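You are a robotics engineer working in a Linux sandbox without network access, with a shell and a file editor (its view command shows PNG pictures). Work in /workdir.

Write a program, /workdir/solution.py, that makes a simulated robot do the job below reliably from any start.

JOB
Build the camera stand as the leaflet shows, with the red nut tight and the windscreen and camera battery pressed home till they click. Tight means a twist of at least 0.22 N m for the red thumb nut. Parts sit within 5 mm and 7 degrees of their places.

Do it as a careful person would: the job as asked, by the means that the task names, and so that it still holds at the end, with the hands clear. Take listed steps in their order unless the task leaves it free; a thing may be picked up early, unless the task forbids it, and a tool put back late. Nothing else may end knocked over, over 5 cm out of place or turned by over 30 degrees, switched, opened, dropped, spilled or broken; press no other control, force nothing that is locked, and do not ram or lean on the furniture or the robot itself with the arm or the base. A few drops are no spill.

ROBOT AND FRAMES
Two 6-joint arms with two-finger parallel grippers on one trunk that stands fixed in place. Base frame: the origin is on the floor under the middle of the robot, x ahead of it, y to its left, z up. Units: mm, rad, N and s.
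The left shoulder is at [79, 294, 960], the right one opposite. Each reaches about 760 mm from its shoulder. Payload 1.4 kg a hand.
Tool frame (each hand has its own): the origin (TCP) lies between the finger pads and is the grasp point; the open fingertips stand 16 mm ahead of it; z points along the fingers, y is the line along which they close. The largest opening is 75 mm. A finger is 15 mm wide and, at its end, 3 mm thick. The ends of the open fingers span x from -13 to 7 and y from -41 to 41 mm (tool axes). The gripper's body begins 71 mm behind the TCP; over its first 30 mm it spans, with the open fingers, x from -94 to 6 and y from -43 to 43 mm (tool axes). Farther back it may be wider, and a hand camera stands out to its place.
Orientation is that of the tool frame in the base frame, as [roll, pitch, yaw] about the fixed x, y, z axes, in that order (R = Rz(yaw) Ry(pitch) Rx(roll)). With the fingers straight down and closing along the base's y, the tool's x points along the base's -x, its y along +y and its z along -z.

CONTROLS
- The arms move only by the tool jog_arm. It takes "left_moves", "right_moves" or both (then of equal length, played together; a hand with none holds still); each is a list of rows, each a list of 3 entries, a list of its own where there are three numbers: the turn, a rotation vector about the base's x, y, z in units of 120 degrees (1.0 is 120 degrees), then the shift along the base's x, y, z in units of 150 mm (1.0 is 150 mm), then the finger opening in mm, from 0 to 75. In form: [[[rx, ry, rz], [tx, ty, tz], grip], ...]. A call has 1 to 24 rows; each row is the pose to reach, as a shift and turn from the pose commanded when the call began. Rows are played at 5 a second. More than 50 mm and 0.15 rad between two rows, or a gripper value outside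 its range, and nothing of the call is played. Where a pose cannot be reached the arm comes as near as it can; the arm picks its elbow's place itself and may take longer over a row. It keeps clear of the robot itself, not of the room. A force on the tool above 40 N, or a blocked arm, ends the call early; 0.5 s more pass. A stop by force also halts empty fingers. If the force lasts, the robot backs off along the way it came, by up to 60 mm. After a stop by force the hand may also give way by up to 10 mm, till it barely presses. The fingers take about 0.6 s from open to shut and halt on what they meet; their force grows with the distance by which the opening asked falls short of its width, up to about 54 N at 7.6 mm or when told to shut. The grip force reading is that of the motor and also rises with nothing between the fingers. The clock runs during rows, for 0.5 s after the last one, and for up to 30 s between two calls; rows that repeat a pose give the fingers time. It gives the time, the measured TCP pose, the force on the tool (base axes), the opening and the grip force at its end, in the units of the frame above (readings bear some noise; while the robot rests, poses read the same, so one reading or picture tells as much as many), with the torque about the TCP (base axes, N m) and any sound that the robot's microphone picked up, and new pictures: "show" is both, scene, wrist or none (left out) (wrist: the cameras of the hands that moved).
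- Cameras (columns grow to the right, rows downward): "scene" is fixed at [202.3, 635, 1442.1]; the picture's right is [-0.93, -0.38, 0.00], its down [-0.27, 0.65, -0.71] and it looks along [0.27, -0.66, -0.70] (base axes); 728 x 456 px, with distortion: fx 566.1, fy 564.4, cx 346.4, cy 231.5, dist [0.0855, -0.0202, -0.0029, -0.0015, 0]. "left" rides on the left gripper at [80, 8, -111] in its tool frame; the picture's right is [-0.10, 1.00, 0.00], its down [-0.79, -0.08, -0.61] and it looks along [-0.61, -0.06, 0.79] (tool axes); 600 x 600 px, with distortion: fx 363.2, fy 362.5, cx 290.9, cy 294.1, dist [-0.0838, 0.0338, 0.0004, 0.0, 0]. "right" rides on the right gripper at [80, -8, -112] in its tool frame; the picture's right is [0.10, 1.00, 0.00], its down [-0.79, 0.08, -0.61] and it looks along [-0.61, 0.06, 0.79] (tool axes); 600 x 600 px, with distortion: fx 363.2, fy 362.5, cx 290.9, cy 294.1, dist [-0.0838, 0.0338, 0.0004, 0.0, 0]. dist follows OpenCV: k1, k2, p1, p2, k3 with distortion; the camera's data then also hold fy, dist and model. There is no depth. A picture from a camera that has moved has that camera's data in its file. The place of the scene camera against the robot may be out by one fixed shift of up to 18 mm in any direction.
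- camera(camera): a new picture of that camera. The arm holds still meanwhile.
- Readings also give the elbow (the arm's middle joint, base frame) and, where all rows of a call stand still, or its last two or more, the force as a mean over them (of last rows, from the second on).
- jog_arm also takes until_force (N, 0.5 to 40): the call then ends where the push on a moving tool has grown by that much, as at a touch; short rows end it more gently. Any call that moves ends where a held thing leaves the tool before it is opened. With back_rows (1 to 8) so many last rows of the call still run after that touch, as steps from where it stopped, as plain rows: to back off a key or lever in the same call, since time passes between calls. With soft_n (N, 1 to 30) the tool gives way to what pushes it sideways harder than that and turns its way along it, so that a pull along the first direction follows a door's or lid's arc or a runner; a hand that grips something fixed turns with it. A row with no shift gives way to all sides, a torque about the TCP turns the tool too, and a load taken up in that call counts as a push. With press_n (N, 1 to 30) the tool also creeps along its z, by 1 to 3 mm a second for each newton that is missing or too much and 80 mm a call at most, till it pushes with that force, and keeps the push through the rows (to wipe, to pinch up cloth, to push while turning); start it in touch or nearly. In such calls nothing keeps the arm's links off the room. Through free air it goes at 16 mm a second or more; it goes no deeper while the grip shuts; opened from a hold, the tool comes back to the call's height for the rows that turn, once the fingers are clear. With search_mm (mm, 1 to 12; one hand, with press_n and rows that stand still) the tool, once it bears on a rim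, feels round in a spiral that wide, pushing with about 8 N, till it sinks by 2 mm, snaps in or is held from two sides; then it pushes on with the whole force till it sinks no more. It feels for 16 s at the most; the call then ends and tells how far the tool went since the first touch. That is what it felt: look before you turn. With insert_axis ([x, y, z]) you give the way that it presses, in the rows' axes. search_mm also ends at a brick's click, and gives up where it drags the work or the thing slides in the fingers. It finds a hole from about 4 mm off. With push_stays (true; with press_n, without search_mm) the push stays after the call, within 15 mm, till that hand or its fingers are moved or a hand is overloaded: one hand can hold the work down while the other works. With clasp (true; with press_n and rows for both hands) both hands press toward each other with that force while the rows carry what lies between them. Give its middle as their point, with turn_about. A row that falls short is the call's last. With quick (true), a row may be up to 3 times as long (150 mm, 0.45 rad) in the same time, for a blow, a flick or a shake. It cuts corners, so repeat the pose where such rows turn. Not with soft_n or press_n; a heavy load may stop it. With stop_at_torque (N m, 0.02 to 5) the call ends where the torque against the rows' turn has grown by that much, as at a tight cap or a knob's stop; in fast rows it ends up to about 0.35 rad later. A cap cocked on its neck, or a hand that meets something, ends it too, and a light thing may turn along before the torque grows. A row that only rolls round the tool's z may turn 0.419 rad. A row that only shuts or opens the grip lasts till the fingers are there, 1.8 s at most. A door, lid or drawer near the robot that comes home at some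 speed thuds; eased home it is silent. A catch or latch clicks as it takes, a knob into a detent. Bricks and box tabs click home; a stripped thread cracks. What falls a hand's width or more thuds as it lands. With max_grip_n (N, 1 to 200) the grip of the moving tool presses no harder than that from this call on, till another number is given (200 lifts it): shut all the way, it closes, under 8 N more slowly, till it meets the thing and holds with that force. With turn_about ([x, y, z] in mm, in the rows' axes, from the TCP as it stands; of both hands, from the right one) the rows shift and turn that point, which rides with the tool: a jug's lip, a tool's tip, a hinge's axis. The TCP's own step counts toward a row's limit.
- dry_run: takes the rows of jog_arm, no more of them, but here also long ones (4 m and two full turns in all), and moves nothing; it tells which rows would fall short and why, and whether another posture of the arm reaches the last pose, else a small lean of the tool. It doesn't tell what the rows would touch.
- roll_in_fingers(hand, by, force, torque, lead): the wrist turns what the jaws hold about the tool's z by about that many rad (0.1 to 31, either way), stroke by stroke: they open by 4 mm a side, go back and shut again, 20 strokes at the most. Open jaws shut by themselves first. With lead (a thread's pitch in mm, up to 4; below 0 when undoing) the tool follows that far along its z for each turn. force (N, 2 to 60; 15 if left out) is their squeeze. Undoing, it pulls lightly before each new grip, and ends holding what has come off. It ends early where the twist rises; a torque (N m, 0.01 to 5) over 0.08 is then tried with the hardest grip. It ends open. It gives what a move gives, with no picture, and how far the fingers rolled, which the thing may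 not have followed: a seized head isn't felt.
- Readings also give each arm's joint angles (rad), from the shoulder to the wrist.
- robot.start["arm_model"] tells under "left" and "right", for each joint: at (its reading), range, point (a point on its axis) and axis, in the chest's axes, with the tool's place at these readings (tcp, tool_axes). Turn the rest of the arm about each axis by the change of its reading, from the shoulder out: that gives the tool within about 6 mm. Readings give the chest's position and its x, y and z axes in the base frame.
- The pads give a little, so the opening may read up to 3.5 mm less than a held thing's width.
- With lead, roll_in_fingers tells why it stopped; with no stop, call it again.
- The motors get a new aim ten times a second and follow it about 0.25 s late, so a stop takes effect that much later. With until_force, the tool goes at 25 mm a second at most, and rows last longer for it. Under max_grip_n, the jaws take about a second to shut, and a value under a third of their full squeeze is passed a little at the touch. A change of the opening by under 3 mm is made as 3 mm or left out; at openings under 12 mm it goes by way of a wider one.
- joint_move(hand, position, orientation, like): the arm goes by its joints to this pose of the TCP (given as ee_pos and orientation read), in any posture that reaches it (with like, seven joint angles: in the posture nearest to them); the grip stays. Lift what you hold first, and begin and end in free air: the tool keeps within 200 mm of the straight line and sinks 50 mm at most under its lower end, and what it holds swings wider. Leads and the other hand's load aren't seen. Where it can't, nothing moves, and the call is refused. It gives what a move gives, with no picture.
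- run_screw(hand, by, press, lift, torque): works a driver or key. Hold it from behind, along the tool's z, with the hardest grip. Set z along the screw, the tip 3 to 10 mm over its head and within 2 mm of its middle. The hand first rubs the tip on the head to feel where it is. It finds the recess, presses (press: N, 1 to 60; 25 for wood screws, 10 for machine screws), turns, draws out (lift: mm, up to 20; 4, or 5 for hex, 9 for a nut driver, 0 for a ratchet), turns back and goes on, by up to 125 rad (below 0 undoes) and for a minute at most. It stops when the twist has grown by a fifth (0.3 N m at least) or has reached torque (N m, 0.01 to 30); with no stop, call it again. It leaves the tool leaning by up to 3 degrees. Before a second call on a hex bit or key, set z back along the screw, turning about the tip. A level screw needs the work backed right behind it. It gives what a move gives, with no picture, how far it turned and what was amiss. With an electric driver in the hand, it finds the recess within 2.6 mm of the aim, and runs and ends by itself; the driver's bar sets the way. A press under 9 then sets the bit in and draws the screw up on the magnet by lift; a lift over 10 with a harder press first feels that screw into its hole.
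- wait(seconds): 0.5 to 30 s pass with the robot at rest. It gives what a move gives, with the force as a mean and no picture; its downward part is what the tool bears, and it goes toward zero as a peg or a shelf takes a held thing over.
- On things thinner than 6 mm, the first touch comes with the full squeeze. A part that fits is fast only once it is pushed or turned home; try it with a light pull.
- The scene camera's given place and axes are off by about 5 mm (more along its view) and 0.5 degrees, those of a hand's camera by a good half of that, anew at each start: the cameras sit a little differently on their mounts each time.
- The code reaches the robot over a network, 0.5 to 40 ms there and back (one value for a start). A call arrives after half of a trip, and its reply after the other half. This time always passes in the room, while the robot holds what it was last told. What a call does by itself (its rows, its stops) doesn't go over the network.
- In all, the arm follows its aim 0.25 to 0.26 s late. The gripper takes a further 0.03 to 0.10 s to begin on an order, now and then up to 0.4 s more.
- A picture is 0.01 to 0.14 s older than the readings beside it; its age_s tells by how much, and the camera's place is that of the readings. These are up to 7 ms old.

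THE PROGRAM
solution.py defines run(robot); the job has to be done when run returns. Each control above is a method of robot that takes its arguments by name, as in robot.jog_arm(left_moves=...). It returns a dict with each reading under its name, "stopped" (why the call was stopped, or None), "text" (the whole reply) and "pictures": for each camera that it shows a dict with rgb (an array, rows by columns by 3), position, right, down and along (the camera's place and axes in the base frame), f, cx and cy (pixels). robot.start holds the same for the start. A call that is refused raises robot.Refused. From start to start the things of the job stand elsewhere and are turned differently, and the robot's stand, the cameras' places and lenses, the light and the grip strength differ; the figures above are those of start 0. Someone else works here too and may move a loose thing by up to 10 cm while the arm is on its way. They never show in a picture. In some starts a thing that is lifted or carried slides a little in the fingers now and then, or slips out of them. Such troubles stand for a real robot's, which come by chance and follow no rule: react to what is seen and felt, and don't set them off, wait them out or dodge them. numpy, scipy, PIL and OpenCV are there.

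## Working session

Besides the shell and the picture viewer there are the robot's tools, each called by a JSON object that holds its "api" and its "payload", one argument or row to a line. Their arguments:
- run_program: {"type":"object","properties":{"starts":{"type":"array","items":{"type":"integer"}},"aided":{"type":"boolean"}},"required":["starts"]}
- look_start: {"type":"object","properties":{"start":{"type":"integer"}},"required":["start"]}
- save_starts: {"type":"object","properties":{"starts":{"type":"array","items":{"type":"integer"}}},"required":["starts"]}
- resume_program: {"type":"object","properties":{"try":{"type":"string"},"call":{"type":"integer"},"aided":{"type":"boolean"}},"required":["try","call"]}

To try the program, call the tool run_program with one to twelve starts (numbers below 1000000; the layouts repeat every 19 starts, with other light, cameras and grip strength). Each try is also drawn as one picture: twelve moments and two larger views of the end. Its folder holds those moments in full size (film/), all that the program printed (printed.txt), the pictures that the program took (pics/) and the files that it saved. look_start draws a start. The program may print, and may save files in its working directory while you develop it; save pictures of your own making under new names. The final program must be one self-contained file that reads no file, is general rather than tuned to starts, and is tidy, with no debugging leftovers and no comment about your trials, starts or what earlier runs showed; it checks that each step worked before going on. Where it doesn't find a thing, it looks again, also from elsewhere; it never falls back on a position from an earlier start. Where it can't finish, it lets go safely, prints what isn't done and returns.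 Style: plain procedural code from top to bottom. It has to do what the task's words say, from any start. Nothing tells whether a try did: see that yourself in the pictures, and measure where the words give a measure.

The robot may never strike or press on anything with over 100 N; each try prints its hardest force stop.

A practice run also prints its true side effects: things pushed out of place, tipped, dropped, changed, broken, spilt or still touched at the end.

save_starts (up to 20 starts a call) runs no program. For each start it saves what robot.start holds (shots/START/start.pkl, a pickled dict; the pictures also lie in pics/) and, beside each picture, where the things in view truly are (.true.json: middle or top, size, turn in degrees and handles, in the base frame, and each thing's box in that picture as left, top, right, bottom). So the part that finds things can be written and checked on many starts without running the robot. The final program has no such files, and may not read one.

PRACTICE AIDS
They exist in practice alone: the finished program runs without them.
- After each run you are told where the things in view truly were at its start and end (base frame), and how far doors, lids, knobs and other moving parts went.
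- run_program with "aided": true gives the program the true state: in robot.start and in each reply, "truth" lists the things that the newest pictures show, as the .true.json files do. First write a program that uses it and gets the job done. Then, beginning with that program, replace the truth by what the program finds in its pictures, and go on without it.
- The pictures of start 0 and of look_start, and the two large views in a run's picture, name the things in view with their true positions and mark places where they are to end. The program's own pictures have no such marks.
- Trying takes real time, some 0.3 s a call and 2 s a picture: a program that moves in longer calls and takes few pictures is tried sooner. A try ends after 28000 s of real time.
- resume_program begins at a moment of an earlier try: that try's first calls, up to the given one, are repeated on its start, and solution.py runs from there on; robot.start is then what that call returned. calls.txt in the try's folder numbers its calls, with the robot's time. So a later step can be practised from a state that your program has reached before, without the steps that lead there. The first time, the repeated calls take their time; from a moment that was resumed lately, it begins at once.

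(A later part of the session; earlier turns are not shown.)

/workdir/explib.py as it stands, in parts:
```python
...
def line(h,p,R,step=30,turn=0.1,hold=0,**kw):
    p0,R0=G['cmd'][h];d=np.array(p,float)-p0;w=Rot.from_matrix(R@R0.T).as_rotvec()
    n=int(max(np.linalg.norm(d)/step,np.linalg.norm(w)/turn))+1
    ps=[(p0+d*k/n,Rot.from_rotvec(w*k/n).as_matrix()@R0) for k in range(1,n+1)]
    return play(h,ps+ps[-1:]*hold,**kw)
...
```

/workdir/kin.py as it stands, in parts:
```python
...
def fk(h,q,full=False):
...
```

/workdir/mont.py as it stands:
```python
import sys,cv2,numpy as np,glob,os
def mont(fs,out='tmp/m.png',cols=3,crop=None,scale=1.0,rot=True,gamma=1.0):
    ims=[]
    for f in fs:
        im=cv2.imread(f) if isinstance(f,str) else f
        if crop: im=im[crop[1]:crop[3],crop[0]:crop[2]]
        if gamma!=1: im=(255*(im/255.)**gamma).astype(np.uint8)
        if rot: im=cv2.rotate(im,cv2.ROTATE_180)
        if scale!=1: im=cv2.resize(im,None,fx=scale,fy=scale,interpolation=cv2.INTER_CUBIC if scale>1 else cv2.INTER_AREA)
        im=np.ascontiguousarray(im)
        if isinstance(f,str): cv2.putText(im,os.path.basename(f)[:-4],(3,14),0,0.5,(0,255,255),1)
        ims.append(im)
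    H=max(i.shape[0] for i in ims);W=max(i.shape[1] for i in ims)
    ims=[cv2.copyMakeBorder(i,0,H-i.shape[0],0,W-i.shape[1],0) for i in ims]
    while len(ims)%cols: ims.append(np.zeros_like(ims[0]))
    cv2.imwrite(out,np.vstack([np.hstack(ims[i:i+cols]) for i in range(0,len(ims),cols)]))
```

View /workdir/tmp/m.png

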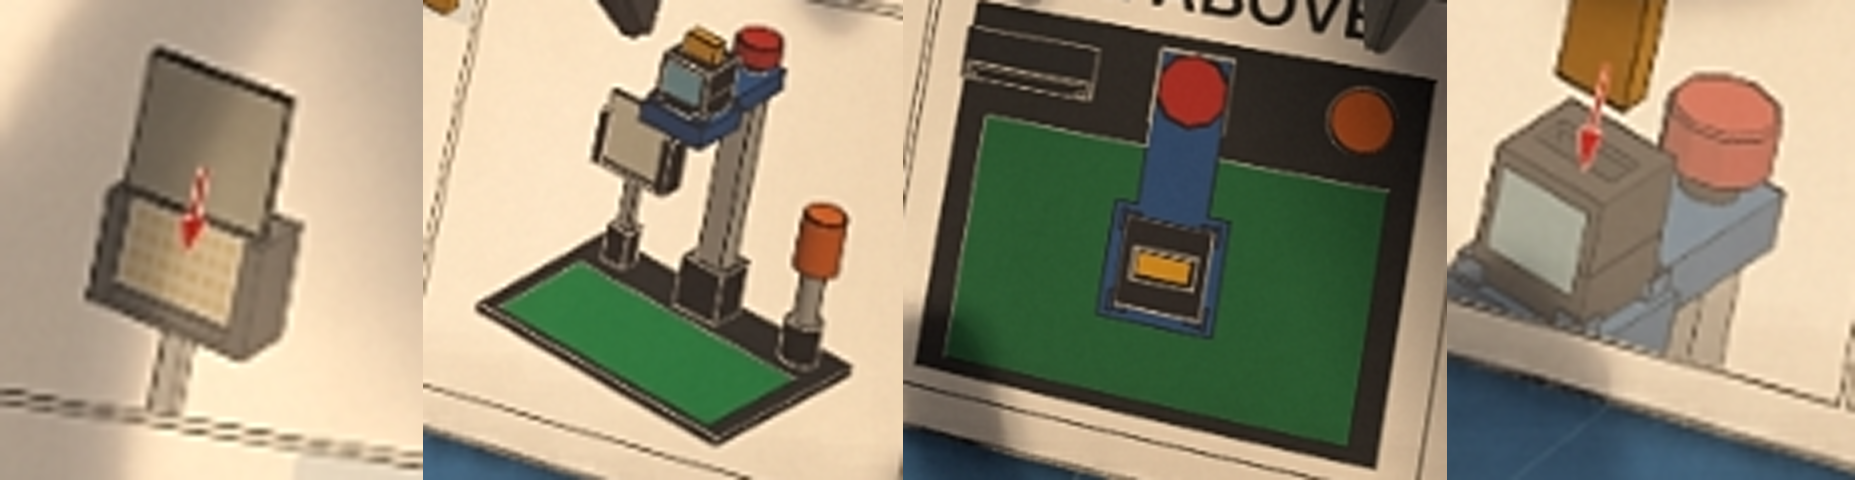

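```bash
cd /workdir; cat > vis.py <<'EOF'
import numpy as np, cv2
from scipy.spatial.transform import Rotation as Rot
from kin import *

def frame(p=(0,0,0), R=None):
    T=np.eye(4);T[:3,3]=p
    if R is not None: T[:3,:3]=R
    return T
def inv(T): return frame(-T[:3,:3].T@T[:3,3],T[:3,:3].T)
def carry(T,P): return np.asarray(P,float)@T[:3,:3].T+T[:3,3]
def turn(w): return cv2.Rodrigues(np.asarray(w,float))[0]
def rotvec(R): return Rot.from_matrix(R[:3,:3]).as_rotvec()
def unit(v): return v/np.maximum(np.linalg.norm(v,axis=-1,keepdims=True),1e-12)
def nudge(T,d): return T@frame(d[:3],turn(d[3:]))

def ring(r,n,z,c=(0,0),phase=0.5):
    a=(np.arange(n)+phase)*2*np.pi/n
    return np.c_[c[0]+r*np.cos(a),c[1]+r*np.sin(a),np.full(n,z)]
def rect(x0,x1,y0,y1,z): return np.array([[x0,y0,z],[x1,y0,z],[x1,y1,z],[x0,y1,z]],float)
def square(hx,hy,z,c=(0,0)): return rect(c[0]-hx,c[0]+hx,c[1]-hy,c[1]+hy,z)
def prism(lo,hi):
    lo2,hi2=np.roll(lo,-1,0),np.roll(hi,-1,0)
    mid=(lo.mean(0)+hi.mean(0))/2
    N=unit(np.vstack([np.cross(hi2-lo,hi-lo2),np.cross(lo[1]-lo[0],lo[2]-lo[0]),np.cross(hi[1]-hi[0],hi[2]-hi[0])]))
    on=np.vstack([lo,lo[0],hi[0]])
    N*=np.sign(((on-mid)*N).sum(1))[:,None]
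    side=N[:-2];n=len(lo)
    edges=np.concatenate([np.stack([lo,lo2,side,np.tile(N[-2],(n,1))],1),np.stack([hi,hi2,side,np.tile(N[-1],(n,1))],1),np.stack([lo,hi,side,np.roll(side,1,0)],1)])
    return dict(edges=edges,planes=np.c_[N,(on*N).sum(1)],corners=np.vstack([lo,hi]))
def box(x0,x1,y0,y1,z0,z1): return prism(rect(x0,x1,y0,y1,z0),rect(x0,x1,y0,y1,z1))
def block(hx,hy,z0,z1,c=(0,0)): return prism(square(hx,hy,z0,c),square(hx,hy,z1,c))
def drum(r,z0,z1,c=(0,0),n=20): return prism(ring(r,n,z0,c),ring(r,n,z1,c))
def mark(poly,normal):
    N=np.tile(np.array(normal,float),(len(poly),1))
    return dict(edges=np.stack([poly,np.roll(poly,-1,0),N,N],1))
def shape(pieces,step=2.5,like=None):
    E=np.concatenate([p['edges'] for p in pieces])
    solids=[p['planes'] for p in pieces if 'planes' in p]
    S=dict(planes=np.vstack(solids),first=np.cumsum([0]+[len(s) for s in solids[:-1]]),pieces=pieces)
    if like is None:
        drawn=np.concatenate([np.full(len(p['edges']),'planes' not in p) for p in pieces])
        piece=np.concatenate([np.full(len(p['edges']),i) for i,p in enumerate(pieces)])
        cnt=np.maximum(1,np.round(np.linalg.norm(E[:,1]-E[:,0],axis=1)/step)).astype(int)
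        idx=np.repeat(np.arange(len(E)),cnt);fr=np.concatenate([(np.arange(c)+.5)/c for c in cnt])
        P=E[idx,0]+fr[:,None]*(E[idx,1]-E[idx,0]);T=unit(E[idx,1]-E[idx,0])
        a=E[idx,2];b=np.cross(T,a)
        ang=np.arange(16)*np.pi/8+np.pi/16
        fill=sum(inside(S,P+0.2*(np.cos(t)*a+np.sin(t)*b)).astype(int) for t in ang)
        keep=drawn[idx]|((fill!=8)&(fill<16))
        S.update(idx=idx[keep],fr=fr[keep],drawn=drawn[idx][keep],piece=piece[idx][keep],concave=fill[keep]>8)
    else: S.update({k:like[k] for k in('idx','fr','drawn','piece','concave')})
    e=E[S['idx']]
    S.update(P=e[:,0]+S['fr'][:,None]*(e[:,1]-e[:,0]),T=unit(e[:,1]-e[:,0]),N1=e[:,2],N2=e[:,3])
    S['sharp']=S['drawn']|((S['N1']*S['N2']).sum(1)<0.75)
    return S
def depth(S,P):
    return np.maximum.reduceat(P@S['planes'][:,:3].T-S['planes'][:,3],S['first'],axis=1).min(1)
def inside(S,P): return depth(S,P)<0
def hidden(S,P,eye,grow=-0.25):
    N=S['planes'][:,:3];d=S['planes'][:,3]+grow
    a=P@N.T-d;b=(eye@N.T-d)-a
    t=-a/np.where(np.abs(b)<1e-9,1e-9,b)
    t0=np.maximum.reduceat(np.where(b<0,t,0),S['first'],axis=1)
    t1=np.minimum.reduceat(np.where(b>=0,t,1),S['first'],axis=1)
    return (np.maximum(t0,0)<np.minimum(t1,1)).any(1)
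def facing(S,eye):
    v=unit(eye-S['P']);c1=(v*S['N1']).sum(1);c2=(v*S['N2']).sum(1)
    return ((c1>0)!=(c2>0))|(S['sharp']&(c1>0.05)&(c2>0.05))
def project(V,Pc):
    z=np.maximum(Pc[...,2],1.);x=Pc[...,0]/z;y=Pc[...,1]/z
    r2=np.minimum(x*x+y*y,2.5);k1,k2,p1,p2=V['dist'][:4];s=1+k1*r2+k2*r2*r2
    return np.stack([V['f']*(x*s+2*p1*x*y+p2*(r2+2*x*x))+V['cx'],V['fy']*(y*s+p1*(r2+2*y*y)+2*p2*x*y)+V['cy']],-1)
def rays(V,uv):
    K=np.array([[V['f'],0,V['cx']],[0,V['fy'],V['cy']],[0,0,1]])
    xy=cv2.undistortPoints(np.asarray(uv,float).reshape(-1,1,2),K,np.asarray(V['dist'],float)).reshape(-1,2)
    return unit(np.c_[xy,np.ones(len(xy))])
def sample(img,uv):
    sh=uv.shape[:-1];m=uv.reshape(-1,2).astype(np.float32);n=len(m)
    m=np.vstack([m,np.zeros((-n%1024,2),np.float32)]).reshape(-1,1024,2)
    o=cv2.remap(img,m,None,cv2.INTER_LINEAR,borderMode=cv2.BORDER_REPLICATE)
    return o.reshape((-1,)+img.shape[2:])[:n].reshape(sh+img.shape[2:])
def make_view(pic):
    V={k:pic[k] for k in('f','fy','cx','cy','dist','rgb')}
    R=np.c_[pic['right'],pic['down'],pic['along']];u,_,vt=np.linalg.svd(R)
    V['T']=frame(pic['position'],u@vt)
    rgb=pic['rgb'].astype(np.float32)
    V['img']=cv2.GaussianBlur(np.sqrt(rgb+8)*16,(0,0),0.6)
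    s=cv2.GaussianBlur(rgb,(0,0),0.8)
    V['green']=(s[...,1]-np.maximum(s[...,0],s[...,2]))/(s[...,1]+15)
    return V
def seen(V,S,M,others=()):
    """indices of samples of S visible; M: shape->camera; others: (shape, shape->camera)"""
    eye=inv(M)[:3,3];i=np.flatnonzero(facing(S,eye))
    Pc=carry(M,S['P'][i]);uv=project(V,Pc);H,W=V['rgb'].shape[:2]
    ok=(Pc[:,2]>25)&(uv[:,0]>3)&(uv[:,1]>3)&(uv[:,0]<W-4)&(uv[:,1]<H-4)
    if 'mask' in V: ok[ok]=V['mask'][uv[ok,1].astype(int),uv[ok,0].astype(int)]==0
    i=i[ok]
    if len(i): i=i[~hidden(S,S['P'][i]+np.where(S['drawn'][i,None],0,0)*S['N1'][i],eye)]
    for So,Mo in others:
        if len(i): i=i[~hidden(So,carry(inv(Mo)@M,S['P'][i]),inv(Mo)[:3,3],1.0)]
    return i
def probe(V,S,M,i,reach,img=None):
    Pc=carry(M,S['P'][i]);uv=project(V,Pc)
    t=unit(project(V,Pc+0.5*S['T'][i]@M[:3,:3].T)-uv);n=np.c_[-t[:,1],t[:,0]]
    s=np.arange(-reach-2,reach+2.1,1.0)
    pts=uv[:,None,None]+s[None,:,None,None]*n[:,None,None]+np.array([-1.5,0,1.5])[None,None,:,None]*t[:,None,None]
    prof=sample(V['img'] if img is None else img,pts).mean(2)
    if prof.ndim==2: prof=prof[...,None]
    g=np.sqrt(((prof[:,2:]-prof[:,:-2])**2).mean(-1))/2
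    a,b,c=g[:,:-2],g[:,1:-1],g[:,2:]
    peak=np.where((b>a)&(b>=c),b,0)
    off=s[2:-2]+np.clip(0.5*(a-c)/np.minimum(a-2*b+c,-1e-6),-.5,.5)
    k=np.argsort(-peak,1)[:,:4];r=np.arange(len(i))[:,None]
    return uv,n,off[r,k],peak[r,k]
def draw(V,items,scale=2,crop=None,gamma=0.7):
    im=(255*(V['rgb'][:,:,::-1]/255.)**gamma).astype(np.uint8)
    im=cv2.resize(im,None,fx=scale,fy=scale,interpolation=cv2.INTER_CUBIC)
    for S,M,col in items:
        i=seen(V,S,M);uv=(project(V,carry(M,S['P'][i]))+.5)*scale-.5
        for u in uv: cv2.circle(im,(int(u[0]*8),int(u[1]*8)),7,col,-1,cv2.LINE_AA,3)
    if crop is not None: im=im[max(0,int(crop[1]*scale)):int(crop[3]*scale),max(0,int(crop[0]*scale)):int(crop[2]*scale)]
    return im
EOF
cat > data.py <<'EOF'
import pickle,glob
from vis import *
def load(d):
    out={}
    for e in pickle.load(open(d+'/log.pkl','rb')):
        if e['what']!='cam': continue
        h=e['h'];pic=dict(e['pic']);pic['rgb']=cv2.imread(d+'/my_%03d_%s.png'%(e['n'],h))[:,:,::-1].copy()
        V=make_view(pic);V['h']=h;r=e['reading'];V['n']=e['n'];V['reading']=r;V['truth']=e['r'].get('truth');V['tag']=e['tag'];V['cmd']=e['cmd']
        if h!='scene':
            V['tool']=frame(r[h+'_ee_pos'],Rot.from_euler('xyz',r[h+'_orientation']).as_matrix());V['q']=np.array(r[h+'_joint angles'])[[0,1,3,4,5,6]]
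            V['w']=r[h+'_width']
        out[e['n']]=V
    return out
EOF
python3 -c "
from data import *
D=load('runs/004_start12')
for n in (3,9,23,39,48,60,80):
    V=D[n];X=inv(V['tool'])@V['T'];print(n,X[:3,3],np.degrees(rotvec(X)))
print(D[3]['truth'])
# finger pixels across starts
from mont import *
ims=[]
for h in ('left','right'):
  for s in (0,1,2,3,4,5,6,7):
    im=cv2.imread(f'shots/{s}/pics/000_{h}.png')[230:290,170:410]
    im=cv2.resize(im,None,fx=2,fy=2)
    for x in (50,430): cv2.line(im,(x,0),(x,120),(0,255,255),1)
    cv2.line(im,(0,40),(480,40),(0,255,255),1)
    ims.append(im)
mont(ims,cols=4,rot=False,gamma=0.7,scale=0.8)
"
```

```text
3 [  78.739    7.789 -111.602] [-28.413 -31.402  91.83 ]
9 [  78.505    8.569 -111.301] [-28.428 -31.376  91.72 ]
23 [  78.472    8.602 -111.352] [-28.41  -31.317  91.745]
39 [  78.601    8.123 -111.111] [-28.417 -31.434  91.756]
48 [  78.674   -7.872 -111.541] [-30.585 -27.7    81.172]
60 [  78.701   -7.787 -111.167] [-30.553 -27.727  81.097]
80 [  78.61    -7.297 -111.639] [-30.574 -27.718  81.153]
[{'name': 'silver post', 'centre': [503.0, 225.0, 839.0], 'size': [20.0, 20.0, 188.0], 'yaw': -90.0, 'tilt': 0, 'foot_top_z': [745.0, 933.0]}, {'name': 'blue camera arm', 'centre': [398.0, 335.0, 755.0], 'size': [52.0, 122.0, 21.0], 'yaw': 9.0, 'tilt': 0, 'foot_top_z': [745.0, 766.0]}, {'name': 'black camera', 'centre': [246.0, -10.0, 774.0], 'size': [40.0, 40.0, 58.0], 'yaw': -141.0, 'tilt': 0, 'foot_top_z': [745.0, 803.0]}, {'name': 'small lamp', 'centre': [508.0, -55.0, 776.0], 'size': [62.0, 23.0, 104.0], 'yaw': -30.0, 'tilt': 90, 'foot_top_z': [745.0, 807.0]}, {'name': 'white diffuser', 'centre': [428.0, -205.0, 770.0], 'size': [55.0, 3.0, 51.0], 'yaw': -90.0, 'tilt': 0, 'foot_top_z': [745.0, 796.0]}, {'name': 'silver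 microphone', 'centre': [518.0, -220.0, 789.0], 'size': [16.0, 16.0, 88.0], 'yaw': -90.0, 'tilt': 0, 'foot_top_z': [745.0, 833.0]}, {'name': 'red thumb nut', 'centre': [279.0, 202.0, 756.0], 'size': [34.0, 32.0, 22.0], 'yaw': 75.0, 'tilt': 0, 'foot_top_z': [745.0, 767.0]}, {'name': 'yellow camera battery', 'centre': [263.0, -133.0, 751.0], 'size': [25.0, 11.0, 33.0], 'yaw': -70.0, 'tilt': 90, 'foot_top_z': [745.0, 756.0]}, {'name': 'orange windscreen', 'centre': [226.0, -71.0, 757.0], 'size': [30.0, 29.0, 38.0], 'yaw': -137.0, 'tilt': 98, 'foot_top_z': [739.0, 776.0]}, {'name': 'stand plate', 'centre': [398.0, 50.0, 767.0], 'size': [210.0, 170.0, 44.0], 'yaw': -90.0, 'tilt': 0, 'foot_top_z': [745.0, 789.0]}, {'name': 'grey kit board', 'centre': [408.0, 50.0, 755.0], 'size': [620.0, 340.0, 31.0], 'yaw': -90.0, 'tilt': 0, 'foot_top_z': [740.0, 771.0]}, {'name': 'grey tray', 'centre': [688.0, 425.0, 760.0], 'size': [270.0, 190.0, 40.0], 'yaw': -90.0, 'tilt': 0, 'foot_top_z': [740.0, 780.0]}, {'name': 'yellow cloth', 'centre': [696.0, 446.0, 763.0], 'corners': [[620.0, 550.0, 745.0], [668.0, 347.0, 763.0], [717.0, 335.0, 745.0], [689.0, 556.0, 770.0]], 'top_z': 797.0, 'own_corners': [[717.0, 335.0, 745.0], [727.0, 449.0, 745.0], [617.0, 522.0, 745.0], [751.0, 414.0, 745.0]], 'lies_open': 0.21}, {'name': 'stand leaflet', 'centre': [698.0, 11.0, 873.0], 'size': [420.0, 193.0, 265.0], 'yaw': -88.0, 'tilt': 0, 'foot_top_z': [740.0, 1005.0]}]
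```

View /workdir/tmp/m.png

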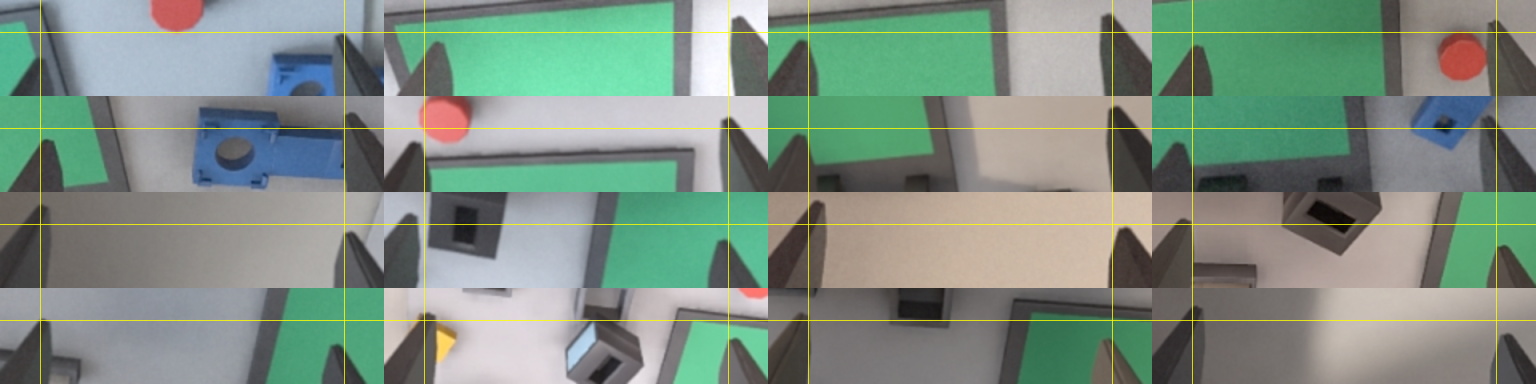

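```bash
cd /workdir; cat > t1.py <<'EOF'
from data import *
from scipy.optimize import least_squares
D=load('runs/004_start12')
K=frame([398,50,745])
def quad(V):
    m=(V['green']>0.15).astype(np.uint8)
    c=max(cv2.findContours(m,cv2.RETR_EXTERNAL,cv2.CHAIN_APPROX_NONE)[0],key=cv2.contourArea)[:,0].astype(float)
    r=rays(V,c);xy=r[:,:2]/r[:,2:]
    ap=cv2.approxPolyDP((xy*363).astype(np.float32),6,True)[:,0]/363
    return ap
for n in (5,7,9,90):
    V=D[n];ap=quad(V);C=inv(K)@V['T']
    d=np.c_[ap,np.ones(len(ap))]@C[:3,:3].T
    P=C[:3,3]+d*((6-C[2,3])/d[:,2:])
    print(n,P[:,:2].round(1).tolist())
EOF
python3 t1.py
```

```text
5 [[-90.2, 86.4], [-87.9, -107.0], [25.4, -102.2], [22.2, 88.7]]
7 [[-90.6, 97.5], [-88.9, -89.6], [20.6, -87.0], [19.7, 97.5]]
9 [[-89.1, -99.4], [27.5, -93.0], [22.8, 95.6], [-26.9, 95.2], [-90.1, 6.2]]
90 [[-74.0, -80.8], [39.5, -81.7], [45.4, 106.1], [-69.1, 104.6]]
```

```bash
cd /workdir; cat > ba.py <<'EOF'
from data import *
from scipy.optimize import least_squares
from scipy.sparse import lil_matrix
from mont import mont
def finger_mask(V):
    m=np.zeros((600,600),np.uint8)
    if V['h']=='left':
        cv2.fillPoly(m,[np.int32([[185,250],[212,250],[215,470],[370,470],[372,236],[400,236],[500,330],[600,420],[600,600],[0,600],[25,430],[90,350]])],1)
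    else:
        cv2.fillPoly(m,[np.int32([[190,228],[218,228],[200,400],[300,405],[310,455],[380,455],[378,243],[408,243],[480,320],[560,410],[600,600],[0,600],[15,410],[90,330]])],1)
    return m
def jac(V,S,M,i,n):
    P=S['P'][i];u0=project(V,carry(M,P))
    return np.stack([((project(V,carry(nudge(M,e),P))-u0)*n).sum(1)/np.abs(e).max() for e in np.diag([.01]*3+[1e-4]*3)],1)
def match(off,pk,sig,floor=1.5):
    w=np.minimum(pk,12)*(pk>floor)*np.exp(-off**2/(2*sig**2))
    k=w.argmax(1);r=np.arange(len(k))
    return off[r,k],w[r,k]/(w.sum(1)+1.5)
def refine(V,S,M,sigs,img=None,sel=None,prior=(20,0.1),others=()):
    M0=M;acc=np.zeros(6)
    for sig in sigs:
        i=seen(V,S,M,others)
        if sel is not None: i=i[sel[i]]
        if len(i)<10: return M,0
        uv,n,off,pk=probe(V,S,M,i,int(2.5*sig)+1,img)
        e,w=match(off,pk,sig);J=jac(V,S,M,i,n);w=w/sig**2*0.2
        Pm=np.diag([1/prior[0]**2]*3+[1/prior[1]**2]*3)
        d=np.linalg.solve(J.T@(w[:,None]*J)+Pm,J.T@(w*e)-Pm@acc);acc+=d
        M=nudge(M,d)
    return M,((np.abs(e)<1)&(w>0.02)).mean()
def bundle(build,par,free,obs,sigs=(3,2,1.5,1,1),step=2.5,prior=(5,0.05)):
    """obs: list of [V,M(shape->cam),free_pose]"""
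    for sig in sigs:
        S=shape(build(par),step);dS=[]
        for k in free:
            q=dict(par);q[k]+=0.01;dS.append(shape(build(q),like=S)['P'])
        nf=len(free);N=nf+6*len(obs);H=np.eye(N)*1e-9;g=np.zeros(N);tot=0;sq=0
        H[:nf,:nf]+=np.eye(nf)/3**2
        for j,o in enumerate(obs):
            V,M=o[:2];i=seen(V,S,M);s=slice(nf+6*j,nf+6*j+6)
            H[s,s]+=np.diag([1/prior[0]**2]*3+[1/prior[1]**2]*3)*(1 if o[2] else 1e8)
            if len(i)<5: continue
            uv,n,off,pk=probe(V,S,M,i,int(2.5*sig)+1);e,w=match(off,pk,sig)
            tot+=w.sum();sq+=(w*e*e).sum();w=w/sig**2
            J=np.hstack([np.stack([((project(V,carry(M,P[i]))-uv)*n).sum(1)/.01 for P in dS],1),jac(V,S,M,i,n)])
            ix=np.r_[np.arange(nf),np.arange(s.start,s.stop)]
            H[np.ix_(ix,ix)]+=J.T@(w[:,None]*J);g[ix]+=J.T@(w*e)
        d=np.linalg.solve(H,g)
        for a,k in enumerate(free): par[k]+=d[a]
        for j,o in enumerate(obs): o[1]=nudge(o[1],d[nf+6*j:nf+6*j+6])
    print('rms',np.sqrt(sq/tot),tot,{k:round(float(par[k]),2) for k in free})
    return shape(build(par),step)
def overlay(V,S,M,size=300,pad=15,centre=None,half=None):
    i=seen(V,S,M);uv=project(V,carry(M,S['P'][i]))
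    if centre is None: c=(uv.max(0)+uv.min(0))/2;hw=(uv.max(0)-uv.min(0)).max()/2+pad
    else: pc=carry(M,centre);c=project(V,pc);hw=half*363/pc[2]
    sc=size/(2*hw);A=np.array([[-sc,0,size/2+sc*c[0]],[0,-sc,size/2+sc*c[1]]])
    im=cv2.warpAffine((255*(V['rgb'][:,:,::-1]/255.)**0.6).astype(np.uint8),A,(size,size),flags=cv2.INTER_CUBIC)
    for u in uv@A[:,:2].T+A[:,2]: cv2.circle(im,(int(u[0]*8),int(u[1]*8)),6,(0,0,255),-1,cv2.LINE_AA,3)
    cv2.putText(im,str(V.get('n','')),(3,12),0,0.4,(0,255,255),1)
    return im
EOF
cat > t2.py <<'EOF'
from ba import *
D=load('runs/004_start12')
K=frame([398,50,745])
par=dict(gx0=-77,gx1=35,gy=95,t=6.)
def build(p): return [block(85,105,0,p['t']),mark(rect(p['gx0'],p['gx1'],-p['gy'],p['gy'],p['t']),(0,0,1))]
S=shape(build(par),3)
obs=[]
for n in (5,7,9,11,13,15,21,27,48,50,52,54,56,82,84,88,90):
    V=D[n];V['mask']=finger_mask(V);M=inv(V['T'])@K
    g=np.clip(V['green'],0,0.25)*200
    M,sc=refine(V,S,M,(25,20,15,10,6,4,2,1.5),g,S['drawn'],prior=(10,0.1))
    M,sc=refine(V,S,M,(4,3,2,1.5))
    obs.append([V,M,True])
for _ in range(2): S=bundle(build,par,list(par),obs)
def tri(pix):
    A=np.zeros((3,3));b=np.zeros(3)
    for n,u in pix:
        o=[o for o in obs if o[0]['n']==n][0];C=inv(o[1]);d=C[:3,:3]@rays(o[0],[u])[0];Q=np.eye(3)-np.outer(d,d);A+=Q;b+=Q@C[:3,3]
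    return np.linalg.solve(A,b)
r0=lambda x,y:(599-x%600,479-y%480)
r1=lambda x,y:(599-x%600,449-y%450)
print('lampsock',tri([(9,r0(249,825)),(13,r0(1397,777)),(15,r0(277,1227)),(56,r1(1337,653))]))
print('postsock',tri([(9,r0(334,760)),(13,r0(1532,748)),(15,r0(409,1210)),(56,r1(1446,672))]))
print('micsock',tri([(9,r0(405,717)),(13,r0(1659,744)),(15,r0(535,1213)),(56,r1(1578,724))]))
print('lamphold',tri([(13,r0(1767,679)),(56,r1(1758,716)),(52,r1(494,746))]))
for V,M,_ in obs:
    E=K@inv(M)@inv(V['T']);t=V['tool'][:3,3]
    print(V['n'],V['h'],carry(E,t)-t,np.degrees(rotvec(E)))
pickle.dump({o[0]['n']:o[1] for o in obs},open('tmp/p004.pkl','wb'))
mont([overlay(o[0],S,o[1],260) for o in obs[:12]],cols=6,rot=False)
EOF
python3 t2.py
```

```text
rms 0.437425545871021 6167.478641963362 {'gx0': -78.16, 'gx1': 34.62, 'gy': 92.45, 't': 5.84}
rms 0.43601398215654835 6184.7229970069875 {'gx0': -78.13, 'gx1': 34.62, 'gy': 92.38, 't': 5.57}
lampsock [62.772 75.333 30.716]
postsock [63.71   0.209 40.97 ]
micsock [ 63.27  -77.021  29.   ]
lamphold [ 104.711 -179.658   23.608]
5 left [ 0.065 -5.367 -4.133] [ 1.827 -3.264 -0.874]
7 left [-1.972 -6.48  -6.249] [ 0.215 -3.856 -0.829]
9 left [-0.663 -6.025 -4.253] [ 1.037 -3.443 -0.485]
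11 left [-0.453 -5.507 -4.745] [ 0.679 -3.505 -0.495]
13 left [-1.915 -6.92  -4.675] [ 1.029 -3.617 -0.719]
15 left [-1.299 -4.628 -5.089] [ 1.325 -3.944 -0.619]
21 left [-1.763 -7.233 -4.834] [ 0.96 -3.8  -0.63]
27 left [-0.537 -0.436 -4.15 ] [ 1.948 -3.599 -0.788]
48 right [-1.529 -4.664 -0.002] [0.406 0.439 1.698]
50 right [ 0.628 -5.25  -0.916] [-0.129  0.555  1.952]
52 right [ 2.872 -7.7   -0.178] [-0.836  0.898  1.66 ]
54 right [ 4.398 -9.973 -2.521] [-1.137  1.293  1.708]
56 right [-0.272 -9.394 -2.037] [-1.239  1.463  2.02 ]
82 right [ 5.883 -7.122 -1.522] [-1.08   0.506  1.557]
84 right [ 7.01  -5.145 -6.526] [0.93  1.075 1.668]
88 right [ 4.569 -9.975 -3.19 ] [-1.851  0.197  1.576]
90 right [ 0.669 -7.418 -0.52 ] [-0.643  0.575  1.818]
```

View /workdir/tmp/m.png

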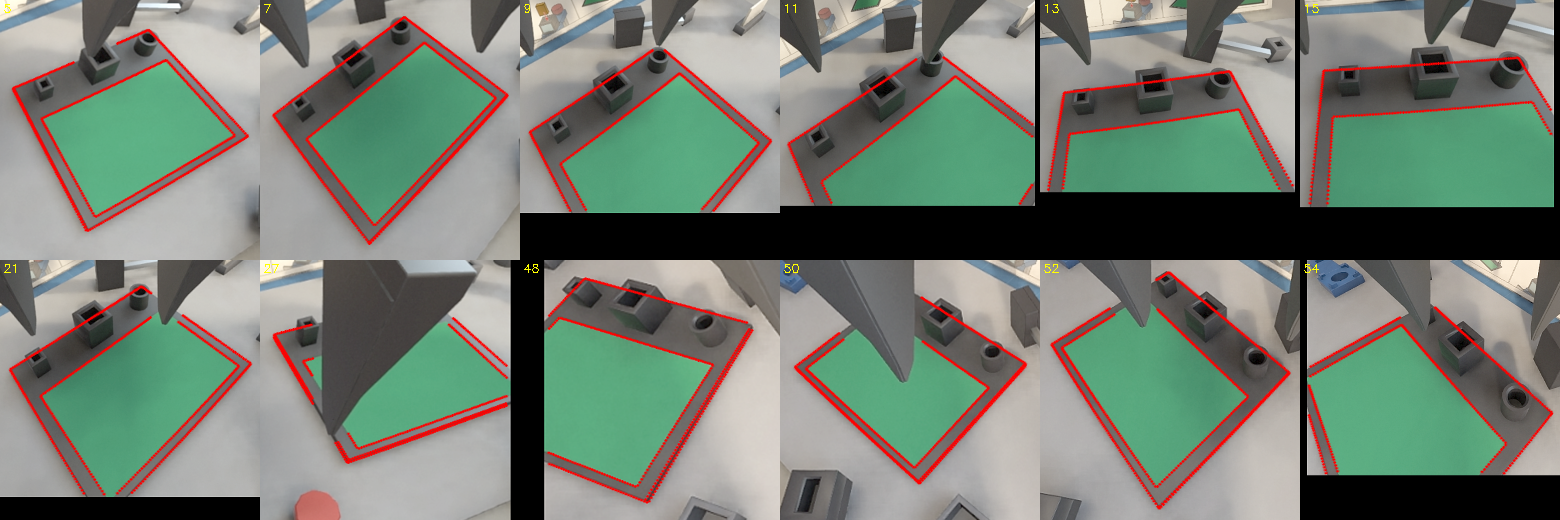

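```bash
cd /workdir; cat > t3.py <<'EOF'
from ba import *
D=load('runs/004_start12')
K=frame([398,50,745]);P0=pickle.load(open('tmp/p004.pkl','rb'))
par=dict(gx0=-78,gx1=34.6,gy=92.4,t=6.,sx=63,
 ly=75,lo=9,lz=32,li=6,lj=4.5,po=17,pz=44,pi=12.5,pj=10.5,my=-77,mo=13,mz=31,mi=10.5,mj=8.5,
 Po=17,Pz=22,Lo=11,Lz=26,Li=6,Mo=14,Mz=22,Dx=7,Dy=32,Dz=12,Co=20,Cz=22,Ci=15,Bx=-72,By=-245,Bhx=10,Bhy=17,Bz=12,Bi=4.)
UP=(0,0,1)
def build(p):
    g=type('',(),p);t=g.t
    L=(g.sx,g.ly);P=(g.sx,0);M=(g.sx,g.my)
    return [block(85,105,0,t),mark(rect(g.gx0,g.gx1,-g.gy,g.gy,t),UP),box(-160,180,-310,310,-5,0),
     block(g.lo,g.lo,t-1,g.lz,L),mark(square(g.li,g.li,g.lz,L),UP),
     block(g.po,g.po,t-1,g.pz,P),mark(square(g.pi,g.pi,g.pz,P),UP),
     drum(g.mo,t-1,g.mz,M),mark(ring(g.mi,20,g.mz,M),UP),
     block(g.Po,g.Po,-1,g.Pz,(105,175)),block(10,10,1,158,(105,175)),
     block(g.Lo,g.Lo,-1,g.Lz,(105,-180)),mark(square(g.Li,g.Li,g.Lz,(105,-180)),UP),
     drum(g.Mo,-1,g.Mz,(120,-270)),drum(8,1,88,(120,-270)),
     block(g.Dx,g.Dy,-1,g.Dz,(30,-255)),block(1.5,27.5,1,51,(30,-255)),
     block(g.Co,g.Co,-1,g.Cz,(-90,-165)),mark(square(g.Ci,g.Ci,g.Cz,(-90,-165)),UP),
     block(g.Bhx,g.Bhy,-1,g.Bz,(g.Bx,g.By)),mark(square(g.Bhx-g.Bi,g.Bhy-g.Bi,g.Bz,(g.Bx,g.By)),UP)]
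S=shape(build(par),2.5)
obs=[]
for n,V in D.items():
    if n in (39,41,43,92,94,96,29,31,35): continue
    V['mask']=finger_mask(V)
    if n in P0: M=P0[n]
    else:
        m=min([k for k in P0 if D[k]['h']==V['h']],key=lambda k:np.linalg.norm(D[k]['q']-V['q']))
        E=K@inv(P0[m])@inv(D[m]['T']);t=D[m]['tool'][:3,3];dp=carry(E,t)-t
        t=V['tool'][:3,3];C=frame(t+dp,E[:3,:3])@frame(-t)@V['T'];M=inv(C)@K
        M,sc=refine(V,S,M,(10,8,6,4,3,2),prior=(5,0.03))
    obs.append([V,M,True])
for _ in range(3): S=bundle(build,par,[k for k in par if k[1:]!='j'],obs,sigs=(4,3,2,1.5,1))
pickle.dump(({o[0]['n']:o[1] for o in obs},par),open('tmp/p004b.pkl','wb'))
O={o[0]['n']:o for o in obs}
ov=lambda n,c,h:overlay(O[n][0],S,O[n][1],260,centre=np.array(c,float),half=h)
mont([ov(17,(63,75,20),25),ov(17,(63,0,25),35),ov(19,(63,-77,20),28),ov(17,(105,175,15),35),ov(60,(105,-180,15),25),ov(66,(120,-270,40),55),
ov(68,(30,-255,20),45),ov(76,(-90,-165,10),38),ov(76,(-72,-245,10),30),ov(37,(105,175,100),110),ov(48,(0,-200,0),200),ov(27,(0,200,0),200)],cols=6,rot=False)
EOF
python3 t3.py
```

```text
rms 0.5961186520157031 26806.89056178791 {'gx0': -78.17, 'gx1': 34.72, 'gy': 92.38, 't': 6.84, 'sx': 62.25, 'ly': 76.07, 'lo': 8.85, 'lz': 33.42, 'li': 6.18, 'po': 16.83, 'pz': 43.46, 'pi': 12.28, 'my': -76.32, 'mo': 12.98, 'mz': 33.22, 'mi': 8.94, 'Po': 17.88, 'Pz': 25.56, 'Lo': 11.89, 'Lz': 25.63, 'Li': 4.4, 'Mo': 13.94, 'Mz': 24.95, 'Dx': 8.1, 'Dy': 31.87, 'Dz': 15.69, 'Co': 18.94, 'Cz': 22.41, 'Ci': 14.02, 'Bx': -74.7, 'By': -247.24, 'Bhx': 7.38, 'Bhy': 15.6, 'Bz': 10.24, 'Bi': 2.51}
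rms 0.596354802484062 26933.994320955655 {'gx0': -78.17, 'gx1': 34.72, 'gy': 92.39, 't': 6.86, 'sx': 62.25, 'ly': 76.12, 'lo': 8.84, 'lz': 33.5, 'li': 6.2, 'po': 16.84, 'pz': 42.55, 'pi': 10.46, 'my': -76.21, 'mo': 12.98, 'mz': 32.72, 'mi': 8.08, 'Po': 17.87, 'Pz': 25.56, 'Lo': 11.9, 'Lz': 25.77, 'Li': 4.4, 'Mo': 13.94, 'Mz': 25.29, 'Dx': 8.09, 'Dy': 31.88, 'Dz': 15.76, 'Co': 18.94, 'Cz': 22.42, 'Ci': 14.02, 'Bx': -75.84, 'By': -247.84, 'Bhx': 6.82, 'Bhy': 16.13, 'Bz': 7.44, 'Bi': 3.45}
rms 0.5962231424792707 26970.144198721235 {'gx0': -78.17, 'gx1': 34.72, 'gy': 92.39, 't': 6.86, 'sx': 62.26, 'ly': 76.11, 'lo': 8.85, 'lz': 33.48, 'li': 6.2, 'po': 16.84, 'pz': 42.33, 'pi': 10.12, 'my': -76.22, 'mo': 12.97, 'mz': 32.7, 'mi': 8.06, 'Po': 17.88, 'Pz': 25.57, 'Lo': 11.89, 'Lz': 25.76, 'Li': 4.4, 'Mo': 13.93, 'Mz': 25.43, 'Dx': 8.09, 'Dy': 31.88, 'Dz': 15.82, 'Co': 18.94, 'Cz': 22.42, 'Ci': 14.03, 'Bx': -76.62, 'By': -248.22, 'Bhx': 5.48, 'Bhy': 16.29, 'Bz': 5.36, 'Bi': 2.9}
```

View /workdir/tmp/m.png

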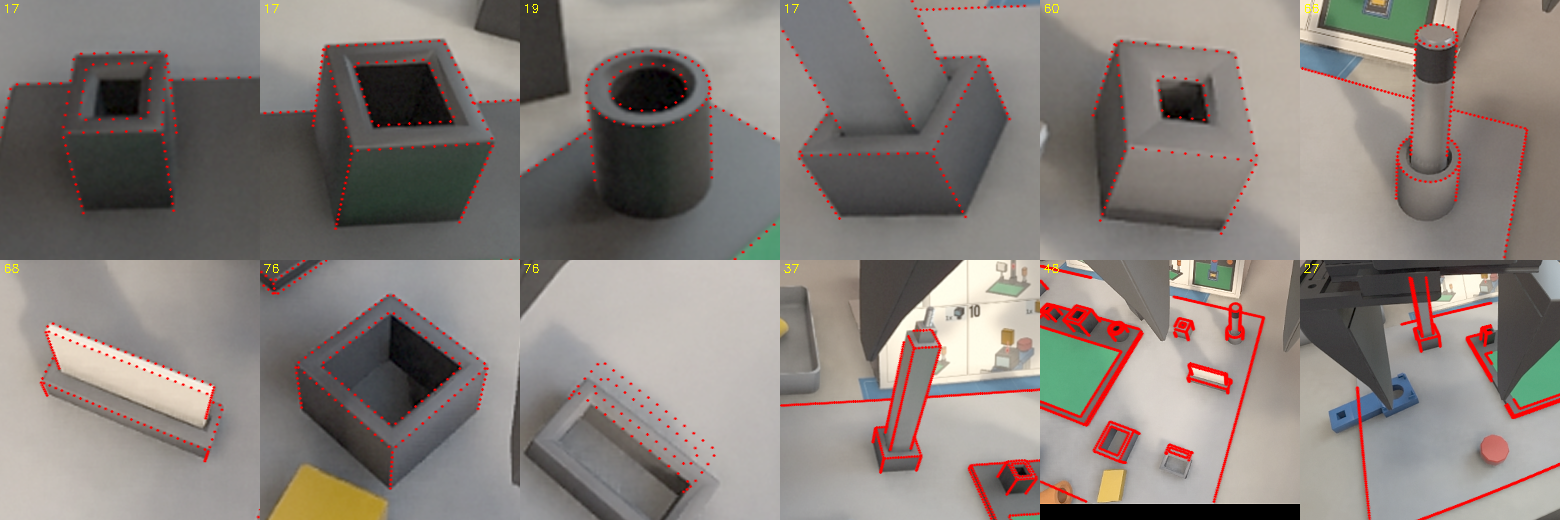

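```bash
cd /workdir; python3 - <<'EOF'
s=open('vis.py').read()
s=s.replace('''def shape(pieces''','''def mouth(rim,throat):
    face=-prism(throat,rim)['planes'][:-2,:3]
    up=np.tile(unit(rim.mean(0)-throat.mean(0)),(len(rim),1))
    return dict(edges=np.concatenate([np.stack([rim,np.roll(rim,-1,0),up,face],1),np.stack([throat,np.roll(throat,-1,0),face,face],1)]),sunk=True)
def shape(pieces''')
s=s.replace("S['P'][i]+np.where(S['drawn'][i,None],0,0)*S['N1'][i]","S['P'][i]+np.where(S['drawn'][i,None],7,0)*unit(eye-S['P'][i])")
open('vis.py','w').write(s)
EOF
cat > t4.py <<'EOF'
from ba import *
D=load('runs/004_start12')
K=frame([398,50,745]);P0,par=pickle.load(open('tmp/p004b.pkl','rb'))
par.update(pz=44,pi=12.6,mi=10.5,mz=33.5,Bx=-90,By=-245,Bhx=10,Bhy=17,Bz=12,Bi=3.,ch=2.,cd=2.5,Li=6,Ci=15)
UP=(0,0,1)
def build(p):
    g=type('',(),p);t=g.t
    L=(g.sx,g.ly);P=(g.sx,0);M=(g.sx,g.my)
    sq=lambda hx,hy,z,c:mouth(square(hx,hy,z,c),square(hx-g.ch,hy-g.ch,z-g.cd,c))
    return [block(85,105,0,t),mark(rect(g.gx0,g.gx1,-g.gy,g.gy,t),UP),box(-160,180,-310,310,-5,0),
     block(g.lo,g.lo,t,g.lz,L),sq(g.li,g.li,g.lz,L),
     block(g.po,g.po,t,g.pz,P),sq(g.pi,g.pi,g.pz,P),
     drum(g.mo,t,g.mz,M),mouth(ring(g.mi,20,g.mz,M),ring(g.mi-g.ch,20,g.mz-g.cd,M)),
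     block(g.Po,g.Po,0,g.Pz,(105,175)),block(10,10,1,158,(105,175)),
     block(g.Lo,g.Lo,0,g.Lz,(105,-180)),mark(square(g.Li,g.Li,g.Lz,(105,-180)),UP),
     drum(g.Mo,0,g.Mz,(120,-270)),drum(8,1,88,(120,-270)),
     block(g.Dx,g.Dy,0,g.Dz,(30,-255)),block(1.5,27.5,1,51,(30,-255)),
     block(g.Co,g.Co,0,g.Cz,(-90,-165)),mark(square(g.Ci,g.Ci,g.Cz,(-90,-165)),UP),
     block(g.Bhx,g.Bhy,0,g.Bz,(g.Bx,g.By)),mark(square(g.Bhx-g.Bi,g.Bhy-g.Bi,g.Bz,(g.Bx,g.By)),UP)]
obs=[]
for n in P0:
    V=D[n];V['mask']=finger_mask(V);obs.append([V,P0[n],True])
for sg in ((3,2,1.5,1),(1.5,1,.7,.7)): S=bundle(build,par,[k for k in par if k[1:]!='j'],obs,sigs=sg)
pickle.dump(({o[0]['n']:o[1] for o in obs},par),open('tmp/p004c.pkl','wb'))
O={o[0]['n']:o for o in obs}
ov=lambda n,c,h:overlay(O[n][0],S,O[n][1],260,centre=np.array(c,float),half=h)
mont([ov(17,(63,75,20),25),ov(17,(63,0,25),35),ov(19,(63,-77,20),28),ov(76,(-90,-245,10),30),ov(56,(63,-77,20),28),ov(70,(30,-255,20),45)],cols=6,rot=False)
# error model
def feats(h,q):
    p,R,ps,ax=fk(h,q,True)
    pts=[(ps[1]+ps[2])/2,(ps[2]+ps[3])/2,ps[4],p-R@np.array([44,0,110])];m=[1.5,1.0,0.7,1.0];first=[1,2,3,4]
    tau=np.array([sum(mm*9.81e-3*np.cross(pt-ps[j],[0,0,-1])@ax[j] for pt,mm,f in zip(pts,m,first) if j<=f or f==4) for j in range(6)])
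    return tau
for h in('left','right'):
    ob=[o for o in obs if o[0]['h']==h and o[0]['n'] not in (33,64,66,72)]
    def res(x,prior=True):
        r=[]
        for V,M,_ in ob:
            q=V['q'];tau=feats(h,q);X=inv(V['tool'])@V['T']
            A=inv(frame(*fk(h,q)))@V['tool']
            T=frame(*fk(h,q+x[:6]+x[6:12]*tau))@A@nudge(np.eye(4),x[12:18])@X
            E=inv(T)@nudge(K,x[18:24])@inv(M)
            c=carry(E,[0,0,200])-[0,0,200]
            r.append(np.r_[c,np.degrees(rotvec(E))*3])
        r=np.array(r)
        if not prior: return r
        return np.r_[r.ravel(),x[:6]/.05,x[6:12]/.01,x[12:15]/3,x[15:18]/.005,x[18:21]/1,x[21:24]/.002]
    s=least_squares(res,np.zeros(24),loss='soft_l1',x_scale=np.r_[[.01]*6,[.002]*6,1,1,1,.003,.003,.003,1,1,1,.003,.003,.003])
    x=s.x;print(h,'off',np.degrees(x[:6]),'comp',np.degrees(x[6:12]),'\n mount',x[12:15],np.degrees(x[15:18]),'base',x[18:21],np.degrees(x[21:]))
    r=res(x,False)
    for o,rr in zip(ob,r): print(o[0]['n'],rr[:3].round(1),(rr[3:]/3).round(2),end=' | ')
    print()
EOF
python3 t4.py
```

```text
rms 0.5783500315277653 30478.242207858286 {'gx0': -78.17, 'gx1': 34.69, 'gy': 92.37, 't': 6.95, 'sx': 62.36, 'ly': 76.1, 'lo': 8.78, 'lz': 33.31, 'li': 6.16, 'po': 16.8, 'pz': 43.27, 'pi': 12.19, 'my': -76.19, 'mo': 12.93, 'mz': 33.51, 'mi': 10.15, 'Po': 17.82, 'Pz': 25.44, 'Lo': 11.85, 'Lz': 25.55, 'Li': 4.4, 'Mo': 13.9, 'Mz': 24.69, 'Dx': 7.95, 'Dy': 31.92, 'Dz': 15.7, 'Co': 18.98, 'Cz': 22.54, 'Ci': 14.03, 'Bx': -90.45, 'By': -246.21, 'Bhx': 10.71, 'Bhy': 16.64, 'Bz': 10.23, 'Bi': 3.05, 'ch': 2.03, 'cd': 2.19}
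rms 0.4937619940763589 29413.337344956042 {'gx0': -78.17, 'gx1': 34.69, 'gy': 92.4, 't': 7.02, 'sx': 62.37, 'ly': 76.1, 'lo': 8.79, 'lz': 33.24, 'li': 6.16, 'po': 16.8, 'pz': 43.22, 'pi': 12.27, 'my': -76.2, 'mo': 12.94, 'mz': 33.46, 'mi': 10.16, 'Po': 17.81, 'Pz': 25.49, 'Lo': 11.86, 'Lz': 25.58, 'Li': 4.4, 'Mo': 13.91, 'Mz': 24.39, 'Dx': 7.92, 'Dy': 31.91, 'Dz': 15.82, 'Co': 18.98, 'Cz': 22.57, 'Ci': 13.99, 'Bx': -90.41, 'By': -246.27, 'Bhx': 10.73, 'Bhy': 16.57, 'Bz': 10.18, 'Bi': 2.92, 'ch': 2.09, 'cd': 2.08}
left off [ 0.96  -0.861  0.355 -2.394  2.426 -0.039] comp [ 0.     0.062 -0.066  0.329 -0.056 -0.   ] 
 mount [ 0.342 -0.089  3.198] [ 0.005 -0.103  0.001] base [9.055 0.755 0.283] [-0.189  0.268 -0.239]
3 [ 0.5  0.2 -0.6] [-0.28  0.16 -0.04] | 5 [-1.4  1.2 -0.1] [0.16 0.01 0.11] | 7 [-1.4  0.9  0.9] [ 0.18 -0.03  0.08] | 9 [0.6 0.3 0.2] [ 0.13  0.01 -0.11] | 11 [ 0.8  0.4 -0.1] [-0.15  0.11 -0.09] | 13 [-1.1 -0.  -0.4] [-0.03 -0.18  0.1 ] | 15 [ 0.4 -0.1  0.7] [0.06 0.05 0.06] | 17 [1.  0.3 0.4] [ 0.05  0.03 -0.07] | 19 [-1.4 -0.5 -0. ] [0.   0.04 0.17] | 21 [-1.3 -0.5  0.8] [ 0.05 -0.02  0.16] | 23 [-0.1 -0.3 -0.4] [ 0.18 -0.03  0.03] | 25 [ 0.6 -0.   1.1] [ 0.03 -0.24 -0.16] | 27 [ 0.  -0.1 -0.3] [-0.07  0.02  0.03] | 37 [ 1.7 -1.1 -0.6] [-0.28  0.06 -0.23] | 45 [ 0.  -0.6 -1. ] [-0.39 -0.04 -0.06] | 
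right off [-0.547  0.443 -0.106  1.495 -0.841 -2.144] comp [ 0.     0.01  -0.098  0.551 -0.08  -0.   ] 
 mount [-0.117 -3.963 -1.521] [ 0.339 -0.454 -0.004] base [-2.74   0.194  0.401] [ 0.374  0.109 -0.143]
48 [ 1.5  0.4 -0.5] [-0.36 -0.03 -0.04] | 50 [1.2 0.4 0. ] [-0.1   0.17 -0.15] | 52 [-0.5 -0.  -0.9] [-0.1   0.07  0.04] | 54 [-1.3 -0.5  0.1] [-0.08 -0.02  0.02] | 56 [ 1.5 -0.8 -0.1] [ 0.08  0.27 -0.06] | 58 [-0.4 -0.1 -0.1] [-0.09 -0.12 -0.03] | 60 [-0.4 -0.4  0.3] [-0.12  0.03  0.28] | 62 [2.1 0.6 1.3] [-0.51 -0.06 -0.53] | 68 [-0.5  1.3  0.1] [-0.11 -0.26  0.06] | 70 [0.6 0.8 0. ] [ 0.37 -0.34  0.02] | 74 [-0.6  0.4  0.3] [ 0.34 -0.03  0.19] | 76 [-0.3  0.4  0.6] [ 0.59 -0.12 -0.02] | 78 [0.1 0.9 0. ] [0.36 0.49 0.17] | 80 [-0.1 -0.   0.1] [ 0.49  0.04 -0.12] | 82 [-0.5 -0.5  0.4] [ 0.14 -0.37 -0.12] | 84 [-0.1 -0.3 -1.4] [-0.41  0.19  0.31] | 86 [-0.3 -0.9  1.3] [-0.12  0.04 -0.24] | 88 [-0.2 -1.1 -1.5] [-0.26 -0.21 -0.1 ] | 90 [ 0.1 -0.3 -0.7] [-0.14  0.02 -0.01] | 
```

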